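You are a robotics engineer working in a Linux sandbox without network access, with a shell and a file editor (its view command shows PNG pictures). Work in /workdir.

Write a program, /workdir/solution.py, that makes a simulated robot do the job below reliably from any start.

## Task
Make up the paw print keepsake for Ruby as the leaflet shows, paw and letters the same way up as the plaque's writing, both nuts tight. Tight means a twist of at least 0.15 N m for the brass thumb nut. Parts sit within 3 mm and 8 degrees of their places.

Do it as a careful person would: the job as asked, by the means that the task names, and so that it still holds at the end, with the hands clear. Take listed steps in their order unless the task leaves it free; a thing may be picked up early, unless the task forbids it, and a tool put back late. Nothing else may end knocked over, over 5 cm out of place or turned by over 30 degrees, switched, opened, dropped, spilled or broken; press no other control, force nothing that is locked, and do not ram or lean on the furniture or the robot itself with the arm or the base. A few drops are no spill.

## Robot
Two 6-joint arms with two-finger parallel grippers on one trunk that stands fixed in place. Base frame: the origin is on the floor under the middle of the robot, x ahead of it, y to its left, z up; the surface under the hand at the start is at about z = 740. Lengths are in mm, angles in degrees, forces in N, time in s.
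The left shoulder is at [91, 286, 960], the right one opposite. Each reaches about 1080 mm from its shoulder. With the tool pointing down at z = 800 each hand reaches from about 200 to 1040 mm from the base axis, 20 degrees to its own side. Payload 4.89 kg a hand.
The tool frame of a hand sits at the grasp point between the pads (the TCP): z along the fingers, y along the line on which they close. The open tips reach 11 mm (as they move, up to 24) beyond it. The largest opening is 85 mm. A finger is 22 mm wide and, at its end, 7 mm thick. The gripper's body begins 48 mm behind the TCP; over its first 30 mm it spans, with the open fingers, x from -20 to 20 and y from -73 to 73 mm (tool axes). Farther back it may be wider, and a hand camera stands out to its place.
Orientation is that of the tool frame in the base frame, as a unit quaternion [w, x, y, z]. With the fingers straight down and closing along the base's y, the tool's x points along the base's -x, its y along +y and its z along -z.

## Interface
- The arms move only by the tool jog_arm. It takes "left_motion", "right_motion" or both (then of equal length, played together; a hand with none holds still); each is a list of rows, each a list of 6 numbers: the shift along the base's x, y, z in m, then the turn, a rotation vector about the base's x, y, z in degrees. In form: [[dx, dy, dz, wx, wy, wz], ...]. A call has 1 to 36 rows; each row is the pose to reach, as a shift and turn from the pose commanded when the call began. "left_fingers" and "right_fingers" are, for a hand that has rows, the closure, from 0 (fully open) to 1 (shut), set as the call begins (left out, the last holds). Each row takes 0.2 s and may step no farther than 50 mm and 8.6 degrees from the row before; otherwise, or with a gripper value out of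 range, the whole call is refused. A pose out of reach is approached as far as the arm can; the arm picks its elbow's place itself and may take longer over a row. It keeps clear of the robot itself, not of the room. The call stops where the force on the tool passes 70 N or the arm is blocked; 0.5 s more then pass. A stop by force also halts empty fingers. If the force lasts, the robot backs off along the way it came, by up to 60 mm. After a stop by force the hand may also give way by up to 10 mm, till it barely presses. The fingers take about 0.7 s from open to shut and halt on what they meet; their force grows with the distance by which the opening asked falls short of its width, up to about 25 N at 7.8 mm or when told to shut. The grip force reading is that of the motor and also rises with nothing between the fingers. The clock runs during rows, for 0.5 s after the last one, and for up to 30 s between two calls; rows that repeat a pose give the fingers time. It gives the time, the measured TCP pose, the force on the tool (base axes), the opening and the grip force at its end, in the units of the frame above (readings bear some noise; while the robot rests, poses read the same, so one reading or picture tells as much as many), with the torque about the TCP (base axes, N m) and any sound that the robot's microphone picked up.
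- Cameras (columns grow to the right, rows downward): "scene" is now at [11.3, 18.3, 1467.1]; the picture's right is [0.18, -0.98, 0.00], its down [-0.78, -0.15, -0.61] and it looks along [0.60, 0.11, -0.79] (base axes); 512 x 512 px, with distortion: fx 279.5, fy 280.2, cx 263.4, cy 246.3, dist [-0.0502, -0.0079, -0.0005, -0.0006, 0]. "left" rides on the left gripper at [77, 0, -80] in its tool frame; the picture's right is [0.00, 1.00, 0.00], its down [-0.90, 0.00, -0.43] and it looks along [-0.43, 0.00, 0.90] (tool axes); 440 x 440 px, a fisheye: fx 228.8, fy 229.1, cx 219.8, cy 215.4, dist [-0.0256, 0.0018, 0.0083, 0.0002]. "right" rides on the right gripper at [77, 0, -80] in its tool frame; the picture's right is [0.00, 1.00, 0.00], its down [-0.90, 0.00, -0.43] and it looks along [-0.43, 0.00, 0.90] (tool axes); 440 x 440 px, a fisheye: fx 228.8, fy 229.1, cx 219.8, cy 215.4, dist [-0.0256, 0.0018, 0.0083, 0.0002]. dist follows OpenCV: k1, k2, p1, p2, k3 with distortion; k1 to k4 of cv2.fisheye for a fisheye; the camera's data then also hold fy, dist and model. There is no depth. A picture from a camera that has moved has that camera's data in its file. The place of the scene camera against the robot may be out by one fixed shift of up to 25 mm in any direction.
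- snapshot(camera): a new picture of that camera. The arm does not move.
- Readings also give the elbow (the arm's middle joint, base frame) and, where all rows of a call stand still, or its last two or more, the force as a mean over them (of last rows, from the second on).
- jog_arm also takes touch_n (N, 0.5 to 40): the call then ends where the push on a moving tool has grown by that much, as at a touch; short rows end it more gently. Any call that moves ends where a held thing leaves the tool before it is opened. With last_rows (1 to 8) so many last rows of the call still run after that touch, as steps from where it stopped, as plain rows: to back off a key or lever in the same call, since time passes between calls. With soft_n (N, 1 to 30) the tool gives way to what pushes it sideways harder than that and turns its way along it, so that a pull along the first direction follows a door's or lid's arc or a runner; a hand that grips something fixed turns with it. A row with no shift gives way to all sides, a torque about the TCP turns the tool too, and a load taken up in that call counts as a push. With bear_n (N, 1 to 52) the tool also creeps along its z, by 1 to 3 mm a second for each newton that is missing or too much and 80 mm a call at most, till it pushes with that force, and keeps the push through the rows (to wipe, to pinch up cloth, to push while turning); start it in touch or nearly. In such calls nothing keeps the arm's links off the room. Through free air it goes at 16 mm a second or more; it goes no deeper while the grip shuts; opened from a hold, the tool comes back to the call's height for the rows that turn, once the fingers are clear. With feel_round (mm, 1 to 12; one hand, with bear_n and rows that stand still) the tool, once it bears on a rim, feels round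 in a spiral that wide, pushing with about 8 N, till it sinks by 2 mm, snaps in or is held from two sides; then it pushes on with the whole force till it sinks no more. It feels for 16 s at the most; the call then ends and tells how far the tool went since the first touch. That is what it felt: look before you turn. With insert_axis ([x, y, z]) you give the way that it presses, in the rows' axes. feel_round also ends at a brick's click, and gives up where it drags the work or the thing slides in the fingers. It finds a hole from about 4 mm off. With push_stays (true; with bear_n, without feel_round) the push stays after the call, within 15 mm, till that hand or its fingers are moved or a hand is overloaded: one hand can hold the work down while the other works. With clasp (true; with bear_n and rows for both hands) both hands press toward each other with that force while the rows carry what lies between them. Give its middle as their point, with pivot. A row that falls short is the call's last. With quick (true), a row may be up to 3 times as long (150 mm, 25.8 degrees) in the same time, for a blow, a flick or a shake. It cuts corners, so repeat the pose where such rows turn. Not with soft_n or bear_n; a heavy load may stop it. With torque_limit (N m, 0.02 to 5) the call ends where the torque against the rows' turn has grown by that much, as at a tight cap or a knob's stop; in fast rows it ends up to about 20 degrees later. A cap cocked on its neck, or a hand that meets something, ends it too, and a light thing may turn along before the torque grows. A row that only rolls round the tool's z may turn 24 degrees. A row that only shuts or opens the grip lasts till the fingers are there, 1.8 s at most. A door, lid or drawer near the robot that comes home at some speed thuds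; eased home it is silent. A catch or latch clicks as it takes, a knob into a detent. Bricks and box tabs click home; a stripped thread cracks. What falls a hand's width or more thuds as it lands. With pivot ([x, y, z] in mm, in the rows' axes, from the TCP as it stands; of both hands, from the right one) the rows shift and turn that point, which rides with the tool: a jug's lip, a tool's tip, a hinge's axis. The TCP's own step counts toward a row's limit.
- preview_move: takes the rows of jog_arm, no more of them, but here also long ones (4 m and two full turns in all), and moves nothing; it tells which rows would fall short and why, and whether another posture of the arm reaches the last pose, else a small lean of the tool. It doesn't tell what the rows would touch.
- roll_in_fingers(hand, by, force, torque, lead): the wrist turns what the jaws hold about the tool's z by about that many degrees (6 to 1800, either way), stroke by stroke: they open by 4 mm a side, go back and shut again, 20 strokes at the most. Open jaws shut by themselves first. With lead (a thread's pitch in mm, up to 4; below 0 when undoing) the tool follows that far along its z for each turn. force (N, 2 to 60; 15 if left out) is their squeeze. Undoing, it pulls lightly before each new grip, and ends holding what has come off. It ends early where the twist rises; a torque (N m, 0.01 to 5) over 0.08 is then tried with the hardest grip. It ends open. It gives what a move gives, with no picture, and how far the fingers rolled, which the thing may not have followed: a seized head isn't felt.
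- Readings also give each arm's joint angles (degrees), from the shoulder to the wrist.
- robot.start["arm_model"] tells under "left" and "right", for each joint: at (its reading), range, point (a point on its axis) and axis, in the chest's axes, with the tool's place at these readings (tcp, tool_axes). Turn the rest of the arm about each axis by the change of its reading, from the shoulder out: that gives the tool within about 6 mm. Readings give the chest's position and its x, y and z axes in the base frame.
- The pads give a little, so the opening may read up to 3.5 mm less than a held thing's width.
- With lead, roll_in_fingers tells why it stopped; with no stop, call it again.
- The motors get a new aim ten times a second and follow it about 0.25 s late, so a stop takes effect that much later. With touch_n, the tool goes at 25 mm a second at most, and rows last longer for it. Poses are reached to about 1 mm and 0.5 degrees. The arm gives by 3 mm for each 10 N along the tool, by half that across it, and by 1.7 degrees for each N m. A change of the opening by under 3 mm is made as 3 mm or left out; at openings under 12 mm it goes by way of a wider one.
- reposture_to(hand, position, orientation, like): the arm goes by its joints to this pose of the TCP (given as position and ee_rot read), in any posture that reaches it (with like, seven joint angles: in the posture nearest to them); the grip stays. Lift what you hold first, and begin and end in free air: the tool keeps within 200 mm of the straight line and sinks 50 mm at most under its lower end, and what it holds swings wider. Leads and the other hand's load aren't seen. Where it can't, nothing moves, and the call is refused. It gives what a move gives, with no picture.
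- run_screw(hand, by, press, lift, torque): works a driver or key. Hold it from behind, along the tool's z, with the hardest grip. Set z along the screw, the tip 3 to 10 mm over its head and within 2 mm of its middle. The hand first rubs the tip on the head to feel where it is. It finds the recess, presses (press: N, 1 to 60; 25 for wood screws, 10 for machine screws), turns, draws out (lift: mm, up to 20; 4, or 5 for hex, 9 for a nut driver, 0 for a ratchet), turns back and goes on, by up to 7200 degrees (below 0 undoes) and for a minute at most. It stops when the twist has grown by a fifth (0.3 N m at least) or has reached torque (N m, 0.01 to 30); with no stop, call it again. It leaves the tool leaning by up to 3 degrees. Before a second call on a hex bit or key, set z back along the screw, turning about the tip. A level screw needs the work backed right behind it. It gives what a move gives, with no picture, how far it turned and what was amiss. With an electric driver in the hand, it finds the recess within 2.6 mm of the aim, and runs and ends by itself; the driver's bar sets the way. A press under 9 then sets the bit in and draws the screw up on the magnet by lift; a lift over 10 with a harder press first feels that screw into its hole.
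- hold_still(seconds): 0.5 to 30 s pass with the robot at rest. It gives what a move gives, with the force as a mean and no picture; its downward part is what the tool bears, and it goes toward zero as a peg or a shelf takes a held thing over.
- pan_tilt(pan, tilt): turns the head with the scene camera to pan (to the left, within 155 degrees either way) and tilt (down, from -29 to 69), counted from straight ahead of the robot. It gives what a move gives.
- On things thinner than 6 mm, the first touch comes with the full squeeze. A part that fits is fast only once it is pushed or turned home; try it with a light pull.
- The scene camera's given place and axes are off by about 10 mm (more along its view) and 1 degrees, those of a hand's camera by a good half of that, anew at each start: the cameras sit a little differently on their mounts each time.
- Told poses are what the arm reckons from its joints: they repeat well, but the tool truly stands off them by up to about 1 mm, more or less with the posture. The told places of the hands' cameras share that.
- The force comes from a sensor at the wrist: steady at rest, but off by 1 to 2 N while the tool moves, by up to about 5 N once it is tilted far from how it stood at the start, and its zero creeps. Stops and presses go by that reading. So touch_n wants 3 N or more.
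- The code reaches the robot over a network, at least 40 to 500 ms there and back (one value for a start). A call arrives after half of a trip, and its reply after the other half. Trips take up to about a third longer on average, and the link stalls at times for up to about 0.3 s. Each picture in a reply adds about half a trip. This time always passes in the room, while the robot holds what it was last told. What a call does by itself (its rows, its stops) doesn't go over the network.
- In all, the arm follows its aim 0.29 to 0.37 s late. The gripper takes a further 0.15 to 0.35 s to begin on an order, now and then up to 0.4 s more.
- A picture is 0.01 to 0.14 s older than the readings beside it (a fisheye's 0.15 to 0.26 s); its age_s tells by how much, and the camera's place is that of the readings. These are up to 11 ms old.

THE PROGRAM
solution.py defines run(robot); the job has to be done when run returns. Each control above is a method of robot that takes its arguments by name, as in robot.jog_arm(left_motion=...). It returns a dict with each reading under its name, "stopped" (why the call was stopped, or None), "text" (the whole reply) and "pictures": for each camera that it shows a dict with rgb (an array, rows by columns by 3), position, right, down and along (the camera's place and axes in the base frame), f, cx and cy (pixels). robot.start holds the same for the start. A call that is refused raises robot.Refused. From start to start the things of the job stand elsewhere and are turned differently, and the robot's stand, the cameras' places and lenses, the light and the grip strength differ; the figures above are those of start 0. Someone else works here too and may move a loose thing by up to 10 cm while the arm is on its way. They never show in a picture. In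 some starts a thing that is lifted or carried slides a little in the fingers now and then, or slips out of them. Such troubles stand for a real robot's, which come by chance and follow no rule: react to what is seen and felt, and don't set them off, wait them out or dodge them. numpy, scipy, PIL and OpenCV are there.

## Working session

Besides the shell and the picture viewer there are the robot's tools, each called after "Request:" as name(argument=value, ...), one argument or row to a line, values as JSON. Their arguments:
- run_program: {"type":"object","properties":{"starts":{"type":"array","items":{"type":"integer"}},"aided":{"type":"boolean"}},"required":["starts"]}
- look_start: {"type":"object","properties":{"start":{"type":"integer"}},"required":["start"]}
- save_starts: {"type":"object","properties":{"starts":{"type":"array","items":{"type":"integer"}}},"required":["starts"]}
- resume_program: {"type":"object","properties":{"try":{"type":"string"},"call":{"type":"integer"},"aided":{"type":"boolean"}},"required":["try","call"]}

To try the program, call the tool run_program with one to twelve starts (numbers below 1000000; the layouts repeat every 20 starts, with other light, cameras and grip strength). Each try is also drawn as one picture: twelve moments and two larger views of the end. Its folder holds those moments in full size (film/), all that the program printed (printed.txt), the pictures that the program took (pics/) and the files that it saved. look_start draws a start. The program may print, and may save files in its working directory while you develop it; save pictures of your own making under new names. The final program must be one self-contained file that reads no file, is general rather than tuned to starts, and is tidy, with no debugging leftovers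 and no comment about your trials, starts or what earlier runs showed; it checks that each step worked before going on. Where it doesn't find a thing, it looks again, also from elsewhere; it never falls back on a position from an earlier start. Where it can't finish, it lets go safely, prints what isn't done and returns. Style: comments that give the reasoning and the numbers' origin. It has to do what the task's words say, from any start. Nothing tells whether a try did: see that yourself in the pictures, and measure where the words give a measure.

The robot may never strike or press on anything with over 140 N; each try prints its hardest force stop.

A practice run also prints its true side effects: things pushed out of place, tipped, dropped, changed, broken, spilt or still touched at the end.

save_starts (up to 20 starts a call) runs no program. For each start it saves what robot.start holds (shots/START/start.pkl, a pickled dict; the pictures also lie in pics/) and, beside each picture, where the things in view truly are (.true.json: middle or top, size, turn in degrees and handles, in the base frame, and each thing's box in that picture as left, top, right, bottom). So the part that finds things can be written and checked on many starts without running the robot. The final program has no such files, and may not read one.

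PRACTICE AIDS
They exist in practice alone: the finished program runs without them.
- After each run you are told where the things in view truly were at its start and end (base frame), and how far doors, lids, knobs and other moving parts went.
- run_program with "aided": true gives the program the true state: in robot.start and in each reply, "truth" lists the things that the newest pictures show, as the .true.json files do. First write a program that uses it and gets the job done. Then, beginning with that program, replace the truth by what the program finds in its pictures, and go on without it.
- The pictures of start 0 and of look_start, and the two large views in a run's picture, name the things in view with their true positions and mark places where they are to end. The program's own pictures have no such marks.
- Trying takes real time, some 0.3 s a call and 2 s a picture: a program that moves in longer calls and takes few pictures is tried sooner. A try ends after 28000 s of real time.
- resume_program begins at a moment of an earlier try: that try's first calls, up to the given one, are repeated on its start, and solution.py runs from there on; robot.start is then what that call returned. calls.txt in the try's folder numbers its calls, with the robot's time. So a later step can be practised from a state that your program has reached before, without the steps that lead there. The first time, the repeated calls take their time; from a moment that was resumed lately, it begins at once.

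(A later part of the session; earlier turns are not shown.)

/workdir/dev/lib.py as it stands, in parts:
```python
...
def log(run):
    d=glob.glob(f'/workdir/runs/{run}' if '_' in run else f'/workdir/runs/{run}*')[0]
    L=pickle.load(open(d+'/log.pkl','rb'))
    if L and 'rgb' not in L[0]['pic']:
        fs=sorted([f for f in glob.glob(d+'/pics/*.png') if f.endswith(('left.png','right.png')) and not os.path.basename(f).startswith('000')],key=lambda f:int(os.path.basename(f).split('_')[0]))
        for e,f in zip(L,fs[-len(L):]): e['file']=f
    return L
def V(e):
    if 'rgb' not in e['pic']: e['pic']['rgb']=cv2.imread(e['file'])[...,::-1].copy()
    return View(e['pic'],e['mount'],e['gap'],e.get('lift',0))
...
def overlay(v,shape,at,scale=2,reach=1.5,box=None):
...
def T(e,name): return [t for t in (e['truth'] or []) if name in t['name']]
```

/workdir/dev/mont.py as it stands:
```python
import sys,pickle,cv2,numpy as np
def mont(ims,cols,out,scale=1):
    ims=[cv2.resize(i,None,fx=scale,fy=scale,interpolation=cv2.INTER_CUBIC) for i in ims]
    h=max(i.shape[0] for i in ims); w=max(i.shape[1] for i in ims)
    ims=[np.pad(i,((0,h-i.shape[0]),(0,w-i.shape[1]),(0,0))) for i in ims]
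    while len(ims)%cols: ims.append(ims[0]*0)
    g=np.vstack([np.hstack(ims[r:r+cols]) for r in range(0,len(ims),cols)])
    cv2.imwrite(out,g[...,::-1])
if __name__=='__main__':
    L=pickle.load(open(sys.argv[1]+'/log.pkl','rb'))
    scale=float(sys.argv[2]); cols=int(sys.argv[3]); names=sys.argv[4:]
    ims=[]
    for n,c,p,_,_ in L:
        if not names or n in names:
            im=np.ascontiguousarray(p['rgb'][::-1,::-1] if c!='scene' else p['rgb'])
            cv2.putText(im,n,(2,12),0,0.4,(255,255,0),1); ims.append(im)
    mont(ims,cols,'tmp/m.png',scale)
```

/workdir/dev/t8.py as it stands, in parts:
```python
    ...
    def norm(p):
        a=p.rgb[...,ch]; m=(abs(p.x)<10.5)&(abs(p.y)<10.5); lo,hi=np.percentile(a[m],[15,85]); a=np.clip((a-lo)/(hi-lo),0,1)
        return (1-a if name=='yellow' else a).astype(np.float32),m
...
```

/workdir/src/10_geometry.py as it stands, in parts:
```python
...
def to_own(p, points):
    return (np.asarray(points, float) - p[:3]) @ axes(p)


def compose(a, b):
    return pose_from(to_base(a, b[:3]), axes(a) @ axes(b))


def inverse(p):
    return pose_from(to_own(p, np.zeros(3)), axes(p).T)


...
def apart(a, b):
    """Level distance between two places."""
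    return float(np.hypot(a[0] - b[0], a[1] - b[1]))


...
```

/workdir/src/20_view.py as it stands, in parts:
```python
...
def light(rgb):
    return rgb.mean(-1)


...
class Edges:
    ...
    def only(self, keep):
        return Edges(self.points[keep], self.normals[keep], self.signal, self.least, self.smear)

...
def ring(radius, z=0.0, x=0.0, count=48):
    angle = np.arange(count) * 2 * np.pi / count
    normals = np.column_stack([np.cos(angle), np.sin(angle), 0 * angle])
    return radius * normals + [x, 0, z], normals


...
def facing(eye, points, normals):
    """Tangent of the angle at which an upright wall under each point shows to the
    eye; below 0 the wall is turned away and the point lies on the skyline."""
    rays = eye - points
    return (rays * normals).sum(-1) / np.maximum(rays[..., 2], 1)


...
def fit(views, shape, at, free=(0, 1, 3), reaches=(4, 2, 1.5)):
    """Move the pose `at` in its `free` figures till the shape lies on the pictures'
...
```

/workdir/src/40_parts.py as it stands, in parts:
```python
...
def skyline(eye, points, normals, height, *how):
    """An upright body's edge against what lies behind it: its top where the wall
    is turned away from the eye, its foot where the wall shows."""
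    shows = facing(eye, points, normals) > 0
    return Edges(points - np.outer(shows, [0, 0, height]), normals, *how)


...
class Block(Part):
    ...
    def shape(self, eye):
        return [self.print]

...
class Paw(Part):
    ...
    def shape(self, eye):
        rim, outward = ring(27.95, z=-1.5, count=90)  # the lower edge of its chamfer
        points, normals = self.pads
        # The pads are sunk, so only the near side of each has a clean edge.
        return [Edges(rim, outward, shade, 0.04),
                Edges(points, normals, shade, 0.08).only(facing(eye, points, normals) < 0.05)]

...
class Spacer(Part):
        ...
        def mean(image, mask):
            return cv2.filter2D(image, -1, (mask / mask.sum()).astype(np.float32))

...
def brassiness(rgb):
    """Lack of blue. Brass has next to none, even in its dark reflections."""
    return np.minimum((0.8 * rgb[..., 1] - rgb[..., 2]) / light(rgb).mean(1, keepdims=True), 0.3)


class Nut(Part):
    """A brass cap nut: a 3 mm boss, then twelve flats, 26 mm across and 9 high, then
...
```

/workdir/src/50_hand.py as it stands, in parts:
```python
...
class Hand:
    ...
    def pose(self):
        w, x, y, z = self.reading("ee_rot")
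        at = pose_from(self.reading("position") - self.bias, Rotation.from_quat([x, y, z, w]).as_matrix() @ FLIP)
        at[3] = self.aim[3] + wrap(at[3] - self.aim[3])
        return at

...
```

View /workdir/tmp/m.png

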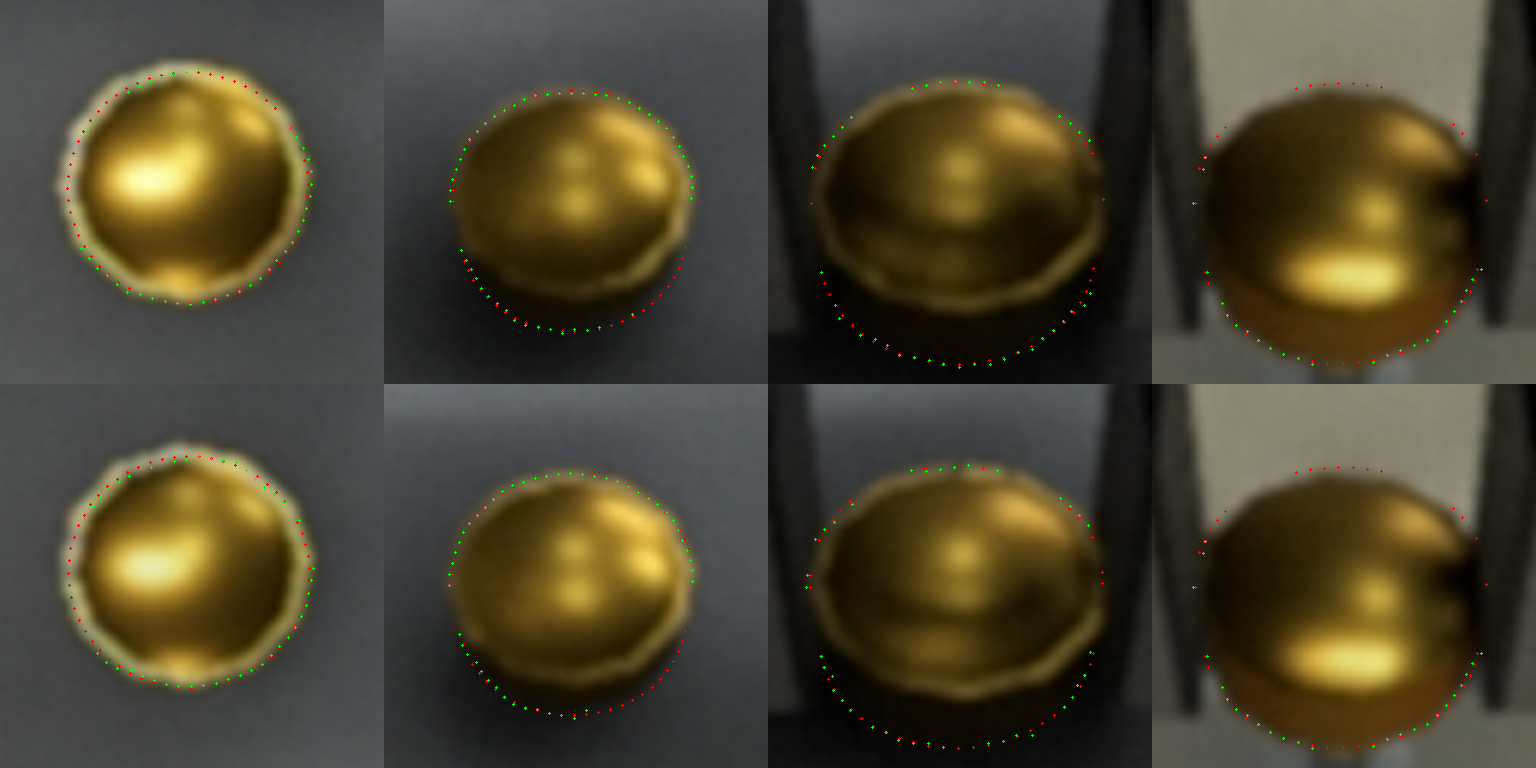

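```bash
cd /workdir; cat runs/016_start21/dbg.txt; cat > dev/t24.py <<'E'
from lib import *
L=log('016_start21'); p=Nut(); ims=[]
near=lambda eye:[e.only(facing(eye,e.points,e.normals)>0.1) for e in p.shape(eye)]
for i,e in enumerate(L[1:]):
    v=V(e); a,q=fit([v],p.shape,compose(v.hand,pose(0,0,-16.35)),(0,1),(8,4,2,1.5)); b,qq=fit([v],near,a,(0,1)); print(i,to_own(v.hand,a[:3]),round(q,2),to_own(v.hand,b[:3]),round(qq,2),v.gap)
E
python3 dev/t24.py
```

```text
pane touch [571.02 163.14 812.35  90.    -0.24  -0.24]
0 0 err [-0.07  0.17] foot 33.2 xy [-0.07  0.17] F [-0.1, 0.2, 1.1] plaque moved [-0.17  0.09  0.  ] 27.0
0 1 err [0.02 0.42] foot 33.45 xy [0.12 0.42] F [-0.1, -0.2, 1.8] plaque moved [0.04 0.   0.03] 27.0
0 -1 err [-0.07  0.02] foot 29.88 xy [-0.47  0.32] F [-0.9, -0.9, 4.7] plaque moved [ 0.17  1.42 -0.03] 27.0
0 2 err [ 0.03 -0.05] foot 33.1 xy [0.13 0.05] F [-0.1, 0.1, 1.6] plaque moved [-0.03  0.03 -0.03] 27.0
0 -2 err [ 0.17 -0.01] foot 29.67 xy [-0.03 -0.21] F [-0.5, -0.2, 3.6] plaque moved [ 0.03  0.31 -0.02] 26.2
0 3 err [0.14 0.14] foot 33.52 xy [-0.06  0.44] F [-0.7, 0.3, 1.5] plaque moved [-0.06 -0.09 -0.02] 26.2
0 -3 err [-0.2  -0.02] foot 33.19 xy [-0.4  -0.02] F [-0.7, 0.2, 1.1] plaque moved [0.17 0.35 0.02] 26.2
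0 4 err [-0.05  0.12] foot 33.28 xy [0.75 0.12] F [-0.6, -0.2, 1.4] plaque moved [-0.19  0.01 -0.03] 26.2
0 -4 err [ 0.16 -0.05] foot 33.21 xy [0.06 0.05] F [-0.3, -0.1, 1.5] plaque moved [ 0.03 -0.23  0.04] 26.2
1 0 err [ 0.13 -0.01] foot 33.42 xy [ 0.23 -0.11] F [-0.6, -0.4, 1.3] plaque moved [ 0.1  -0.06 -0.01] 26.2
-1 0 err [-0.21 -0.26] foot 29.44 xy [-0.91  0.34] F [-0.3, -0.3, 3.3] plaque moved [-0.58  2.7   0.44] 26.2
2 0 err [-0.14  0.2 ] foot 33.18 xy [-0.04  0.4 ] F [0.0, 0.0, 1.3] plaque moved [-0.03  0.08 -0.02] 26.2
-2 0 err [ 0.33 -0.24] foot 33.14 xy [ 0.23 -0.14] F [-0.6, 0.0, 1.0] plaque moved [-0.04  0.09  0.03] 26.2
3 0 err [-0.19 -0.2 ] foot 33.16 xy [-0.09 -0.  ] F [-0.3, 0.0, 1.4] plaque moved [-0.11  0.07 -0.06] 26.2
-3 0 err [-0.29  0.07] foot 33.07 xy [-0.09  0.37] F [-0.2, -0.1, 1.6] plaque moved [ 0.04 -0.29  0.04] 26.2
0 [  1.36  -0.18 -16.36] 0.77 [  1.62  -0.41 -16.36] 0.88 27.0
1 [  1.46  -0.29 -16.35] 0.64 [  1.66  -0.33 -16.35] 0.75 27.0
2 [  1.48  -0.35 -16.34] 0.61 [  1.62  -0.36 -16.34] 0.88 27.0
3 [  1.37  -0.25 -16.36] 0.74 [  1.59  -0.31 -16.36] 0.79 27.0
4 [  1.44  -0.3  -16.35] 0.72 [  1.63  -0.35 -16.35] 0.83 27.0
5 [  1.79  -0.34 -16.35] 0.67 [  1.91  -0.36 -16.35] 0.75 26.2
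6 [  1.84  -0.39 -16.35] 0.72 [  1.99  -0.42 -16.35] 0.75 26.2
7 [  1.8   -0.31 -16.35] 0.74 [  1.93  -0.37 -16.35] 0.96 26.2
8 [  1.84  -0.36 -16.35] 0.56 [  1.99  -0.38 -16.36] 0.75 26.2
9 [  1.83  -0.43 -16.35] 0.79 [  1.94  -0.42 -16.36] 1.0 26.2
10 [  1.83  -0.35 -16.34] 0.67 [  1.99  -0.52 -16.34] 0.75 26.2
11 [  1.4   -0.48 -16.35] 0.75 [  1.69  -0.48 -16.35] 0.71 26.2
12 [  1.44  -0.2  -16.34] 0.73 [  1.69  -0.4  -16.34] 0.71 26.2
13 [  1.46  -0.3  -16.34] 0.73 [  1.74  -0.42 -16.34] 0.75 26.2
14 [  1.57  -0.4  -16.36] 0.73 [  1.72  -0.55 -16.36] 0.75 26.2
15 [  1.53  -0.3  -16.35] 0.66 [  1.76  -0.54 -16.35] 0.71 26.2
```

```bash
cd /workdir; cat > dev/t27.py <<'E'
from lib import *
L=log('015_start21'); p=Nut(); ims=[]
def contrast(rgb):
    out=rgb[:,-4:].mean(1,keepdims=True)
    return np.minimum(np.linalg.norm(rgb-out,axis=-1)/light(out),1.2)
def both(rgb): return contrast(rgb)+2*brassiness(rgb)
for name,sh in [('brass',p.shape),('contrast',lambda eye:[skyline(eye,*ring(13.3,count=60),9,contrast,0.08)]),('both',lambda eye:[skyline(eye,*ring(13.3,count=60),9,both,0.12)])]:
  print(name)
  for i in range(100,150):
    if L[i]['name']=='pick' and L[i-1]['name']=='find':
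        vs=[V(L[i]),V(L[i+1])]; ts=T(L[i],'nut')
        t=min(ts,key=lambda t: apart(t['centre'],vs[0].eye)); c=t['centre']
        a0,q0=fit(vs[:1],sh,pose(*c[:2],756),(0,1),(10,5,2))
        a,q=fit(vs,sh,a0,(0,1,2),(8,4,2,1.5))
        g=V(L[i+2]); b,qq=fit([g],sh,a,(0,1))
        h=[k for k in range(i+3,min(i+6,len(L))) if L[k]['name']=='come_over']
        s=''
        held=compose(inverse(g.hand),b)
        if h:
            v=V(L[h[0]]); n,qn=fit([v],sh,compose(v.hand,held),(0,1)); s=f'{to_own(v.hand,n[:3])} {qn:.2f}'
        print(i,'nadir',a0[:2]-c[:2],round(q0,2),'two',a[:3]-[*c[:2],756],round(q,2),'gripped',(b-a)[:2],round(qq,2),held[:3],s)
        if len(ims)<8 and name=='both': ims+= [overlay(vs[0],sh,a,6,box=32),overlay(vs[1],sh,a,6,box=32),overlay(g,sh,b,6,box=32),overlay(v,sh,n,6,box=32)]
mont(ims,4,'tmp/m.png',1)
E
python3 dev/t27.py
```

```text
brass
101 nadir [ 0.92 -1.98] 0.73 two [ 0.55 -1.99  1.78] 0.7 gripped [0.34 0.03] 0.85 [  0.08  -0.1  -14.91] [  0.63  -0.28 -14.91] 0.56
111 nadir [ 0.66 -0.94] 0.85 two [ 0.22 -0.96  1.63] 0.72 gripped [-0.27 -0.05] 0.77 [ -0.3   -0.04 -15.04] 
115 nadir [ 1.39 -1.48] 0.75 two [ 0.72 -1.7   1.84] 0.52 gripped [ 0.29 -0.06] 0.63 [ -0.14  -0.13 -14.72] [  0.68  -0.45 -14.72] 0.60
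125 nadir [ 0.87 -0.83] 0.83 two [-0.04 -0.97  2.02] 0.55 gripped [ 0.32 -0.54] 0.76 [ -0.75  -0.32 -14.31] [ -0.05  -0.57 -14.31] 0.53
135 nadir [ 1.4  -1.18] 0.63 two [ 0.84 -1.4   2.  ] 0.58 gripped [ 0.08 -0.02] 0.83 [ -0.51  -0.28 -14.38] [ -1.4    0.17 -14.38] 0.41
145 nadir [ 1.75 -1.66] 0.63 two [ 1.08 -2.02  2.14] 0.57 gripped [-0.27 -0.34] 0.8 [ -0.32  -0.3  -14.97] [ -2.18   0.68 -14.97] 0.43
contrast
101 nadir [ 0.55 -0.6 ] 0.45 two [ 0.41 -1.8   1.56] 0.47 gripped [ 2.02 -1.28] 0.48 [ -1.05  -1.64 -15.13] [  0.19  -1.08 -15.13] 0.58
111 nadir [-0.57 -0.8 ] 0.45 two [-0.22 -0.85  1.96] 0.5 gripped [ 0.36 -0.15] 0.63 [ -0.3   -0.24 -14.72] 
115 nadir [-0.35 -1.2 ] 0.45 two [ 0.27 -1.63  2.19] 0.48 gripped [1.   0.14] 0.76 [  0.13  -0.4  -14.37] [ -0.28  -1.31 -14.37] 0.58
125 nadir [-0.48 -0.88] 0.43 two [-0.36 -0.86  2.15] 0.48 gripped [ 0.49 -0.31] 0.69 [ -0.42  -0.17 -14.18] [ -0.99  -1.34 -14.19] 0.56
135 nadir [1.   0.13] 0.45 two [ 0.53 -1.22  2.4 ] 0.5 gripped [ 0.02 -0.05] 0.55 [ -0.35   0.09 -13.98] [ -1.56  -0.28 -13.98] 0.47
145 nadir [-0.13 -1.53] 0.38 two [ 0.75 -1.99  2.42] 0.45 gripped [-0.87 -0.63] 0.54 [ -0.59   0.64 -14.69] [ -2.95   1.01 -14.69] 0.47
both
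101 nadir [ 0.48 -0.57] 0.4 two [ 0.52 -1.76  1.41] 0.47 gripped [0.24 0.14] 0.7 [  0.41   0.03 -15.28] [  0.72  -0.26 -15.28] 0.60
111 nadir [-0.6  -0.79] 0.43 two [-0.14 -0.84  1.88] 0.5 gripped [ 0.22 -0.23] 0.65 [ -0.36  -0.18 -14.8 ] 
115 nadir [-0.37 -1.16] 0.43 two [ 0.36 -1.63  2.06] 0.45 gripped [ 0.77 -0.01] 0.62 [ -0.02  -0.25 -14.5 ] [  0.01  -0.95 -14.5 ] 0.47
125 nadir [-0.54 -0.86] 0.43 two [-0.27 -0.84  2.12] 0.5 gripped [ 0.36 -0.61] 0.69 [ -0.7   -0.14 -14.22] [ -0.29  -0.5  -14.22] 0.45
135 nadir [1.01 0.13] 0.43 two [ 0.56 -1.23  2.22] 0.48 gripped [ 0.31 -0.12] 0.74 [ -0.43  -0.23 -14.17] [ -1.42  -0.26 -14.16] 0.55
145 nadir [-0.17 -1.47] 0.38 two [ 0.88 -1.95  2.34] 0.45 gripped [-0.13 -0.48] 0.62 [ -0.39  -0.24 -14.77] [ -2.03   0.03 -14.77] 0.39
```

```bash
cd /workdir; grep -E "located|lowered|gripped" runs/015_start21/printed.txt | cut -c1-200; grep -E "located" runs/015_start43/printed.txt | cut -c1-200; nproc; free -g
```

```text
[90 #16] located [905.37 418.31 759.86 -90.63  -0.     0.  ] 0.85 -90.03 0
[99 #17] gripped [-0.09 -0.35  0.   -1.13  0.    0.  ] 0.64 [  0.42   0.14 -12.4   -1.07  -0.01  -0.18] 55.9
[145 #23] located [905.17 417.91 759.65 -91.13  -0.     0.  ] 0.87 -89.55 0
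[154 #24] gripped [ 0.12 -0.39  0.   -0.46  0.    0.  ] 0.62 [ -0.08   0.15 -12.08  -0.43   0.01   0.07] 55.9
[200 #30] located [905.64 418.93 760.05 -86.52  -0.     0.  ] 0.84 -85.55 0
[209 #31] gripped [-0.05 -0.08  0.   -0.8   0.    0.  ] 0.74 [  0.03   0.07 -12.32  -0.63  -0.17  -0.16] 55.9
[223 #33] lowered -0.55 [-0.04 -0.05 -0.55  0.03  0.24 -0.08]
[240 #37] located [790.11 318.35 764.08 -82.    -0.     0.  ] 1.0 -81.64 0
[249 #38] gripped [ 0.08 -0.01  0.    0.09  0.    0.  ] 1.0 [ -0.64  -0.02 -14.34   0.21  -0.05   0.17] 23.9
[283 #42] located [791.19 318.26 763.71 -82.01  -0.     0.  ] 1.0 -81.64 0
[292 #43] gripped [ 1.06 -0.13  0.    0.27  0.    0.  ] 1.0 [  0.12   0.04 -13.82   0.14   0.01   0.17] 23.9
[311 #45] lowered 0.85 [ 0.41  0.21  0.85  0.22 -0.07 -0.08]
[329 #49] located [795.45 440.41 763.73 -96.37  -0.     0.  ] 1.0 -95.91 0
[337 #50] gripped [ 0.35 -0.44  0.    0.03  0.    0.  ] 1.0 [ -0.27   0.05 -14.13  -0.1   -0.09  -0.07] 23.9
[361 #52] lowered 0.88 [ 0.18 -0.09  0.88 -0.08  0.07 -0.07]
[379 #56] located [ 900.29  320.08  763.34 -100.23   -0.      0.  ] 1.0 -100.27 0
[388 #57] gripped [ 0.   -0.17  0.    0.09  0.    0.  ] 1.0 [  0.66   0.04 -13.98   0.11   0.09  -0.03] 23.9
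[420 #63] lowered 0.34 [ 0.27  0.03  0.34  0.38  0.09 -0.03]
[438 #67] located [820.2  378.26 763.81 -85.21  -0.     0.  ] 1.0 -85.13 0
[446 #68] gripped [ 0.23 -0.17  0.   -0.16  0.    0.  ] 1.0 [  0.27   0.05 -14.22  -0.22  -0.14  -0.14] 23.9
[479 #72] lowered 6.98 [ 0.25  0.31  6.98  0.19 -0.22  0.11]
[488 #73] lowered 0.92 [ 0.02 -0.15  0.92  0.16  0.18  0.19]
[532 #82] located [ 801.18 -211.67  761.01    0.      0.      0.  ] 1.0 90.0 0
[540 #83] gripped [ 0.4  -0.06  0.    0.    0.    0.  ] 1.0 [ -0.36  -0.32 -12.82 -89.89  -0.13  -0.08] 16.0
[556 #84] lowered 22.34 [ 0.39  0.08 22.34 -0.29 -0.05  0.16]
[564 #85] lowered 1.14 [-0.77 -0.14  1.14  0.2  -0.05  0.  ]
[583 #89] located [ 798.97 -151.58  760.77    0.      0.      0.  ] 1.0 90.0 0
[592 #90] gripped [ 0.43 -0.2   0.    0.    0.    0.  ] 1.0 [  0.1   -0.29 -12.44 -90.4    0.16  -0.08] 16.0
[616 #91] lowered 0.89 [ 0.03  0.25  0.89 -0.19  0.15  0.09]
[640 #95] located [ 909.49 -241.6   760.53   92.26    0.      0.  ] 0.87 92.06 0
[648 #96] gripped [ 0.37 -0.2   0.   -0.05  0.    0.  ] 0.58 [ 29.65   0.04 -10.77   0.18   0.12   0.1 ] 58.1
[671 #97] lowered 1.75 [ 0.56  0.02  1.75 -0.08 -0.61  0.17]
[686 #98] lowered -0.6 [-0.03  0.08 -0.6   0.13  0.44 -0.23]
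[703 #102] located [ 806.51 -338.8   757.14    0.      0.      0.  ] 0.58 90.0 0
[711 #103] gripped [0.49 1.03 0.   0.   0.   0.  ] 0.64 [  1.27  -0.21 -15.54 -90.05  -0.03   0.02] 27.0
[774 #112] located [ 804.22 -276.79  757.03    0.      0.      0.  ] 0.6 90.0 0
[783 #113] gripped [-0.3   1.01  0.    0.    0.    0.  ] 0.63 [  0.93  -0.02 -15.64 -89.98  -0.16  -0.12] 27.0
[800 #116] located [ 806.75 -338.49  757.11    0.      0.      0.  ] 0.6 90.0 0
[809 #117] gripped [0.41 0.89 0.   0.   0.   0.  ] 0.53 [  1.02  -0.27 -15.46 -89.97  -0.21  -0.11] 27.0
[873 #126] located [ 803.03 -276.73  757.34    0.      0.      0.  ] 0.52 90.0 0
[882 #127] gripped [-0.01  0.47  0.    0.    0.    0.  ] 0.75 [  0.49  -0.07 -14.99 -90.09  -0.11  -0.09] 27.0
[944 #136] located [ 807.86 -338.14  757.33    0.      0.      0.  ] 0.55 90.0 0
[952 #137] gripped [0.06 1.18 0.   0.   0.   0.  ] 0.6 [  0.95  -0.28 -15.05 -90.32  -0.17  -0.05] 26.2
[1017 #146] located [ 804.18 -276.77  757.46    0.      0.      0.  ] 0.57 90.0 0
[1026 #147] gripped [-0.31  0.57  0.    0.    0.    0.  ] 0.64 [  0.83  -0.34 -15.66 -89.6   -0.05  -0.22] 25.8
[91 #16] located [954.93 470.77 759.87 -90.2   -0.     0.  ] 0.82 -89.26 0
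[134 #21] located [954.7  470.99 759.93 -89.85  -0.     0.  ] 0.78 -89.56 0
[176 #26] located [954.59 471.33 760.16 -93.88  -0.     0.  ] 0.71 -93.06 0
[218 #31] located [954.77 471.24 759.99 -93.54  -0.     0.  ] 0.71 -92.79 0
[243 #35] located [957.93 471.14 760.16 -88.5   -0.     0.  ] 0.65 -87.89 0
[266 #39] located [956.69 471.31 760.04 -88.44  -0.     0.  ] 0.77 -87.8 0
2
               total        used        free      shared  buff/cache   available
Mem:               3           0           3           0           0           3
Swap:              0           0           0
```

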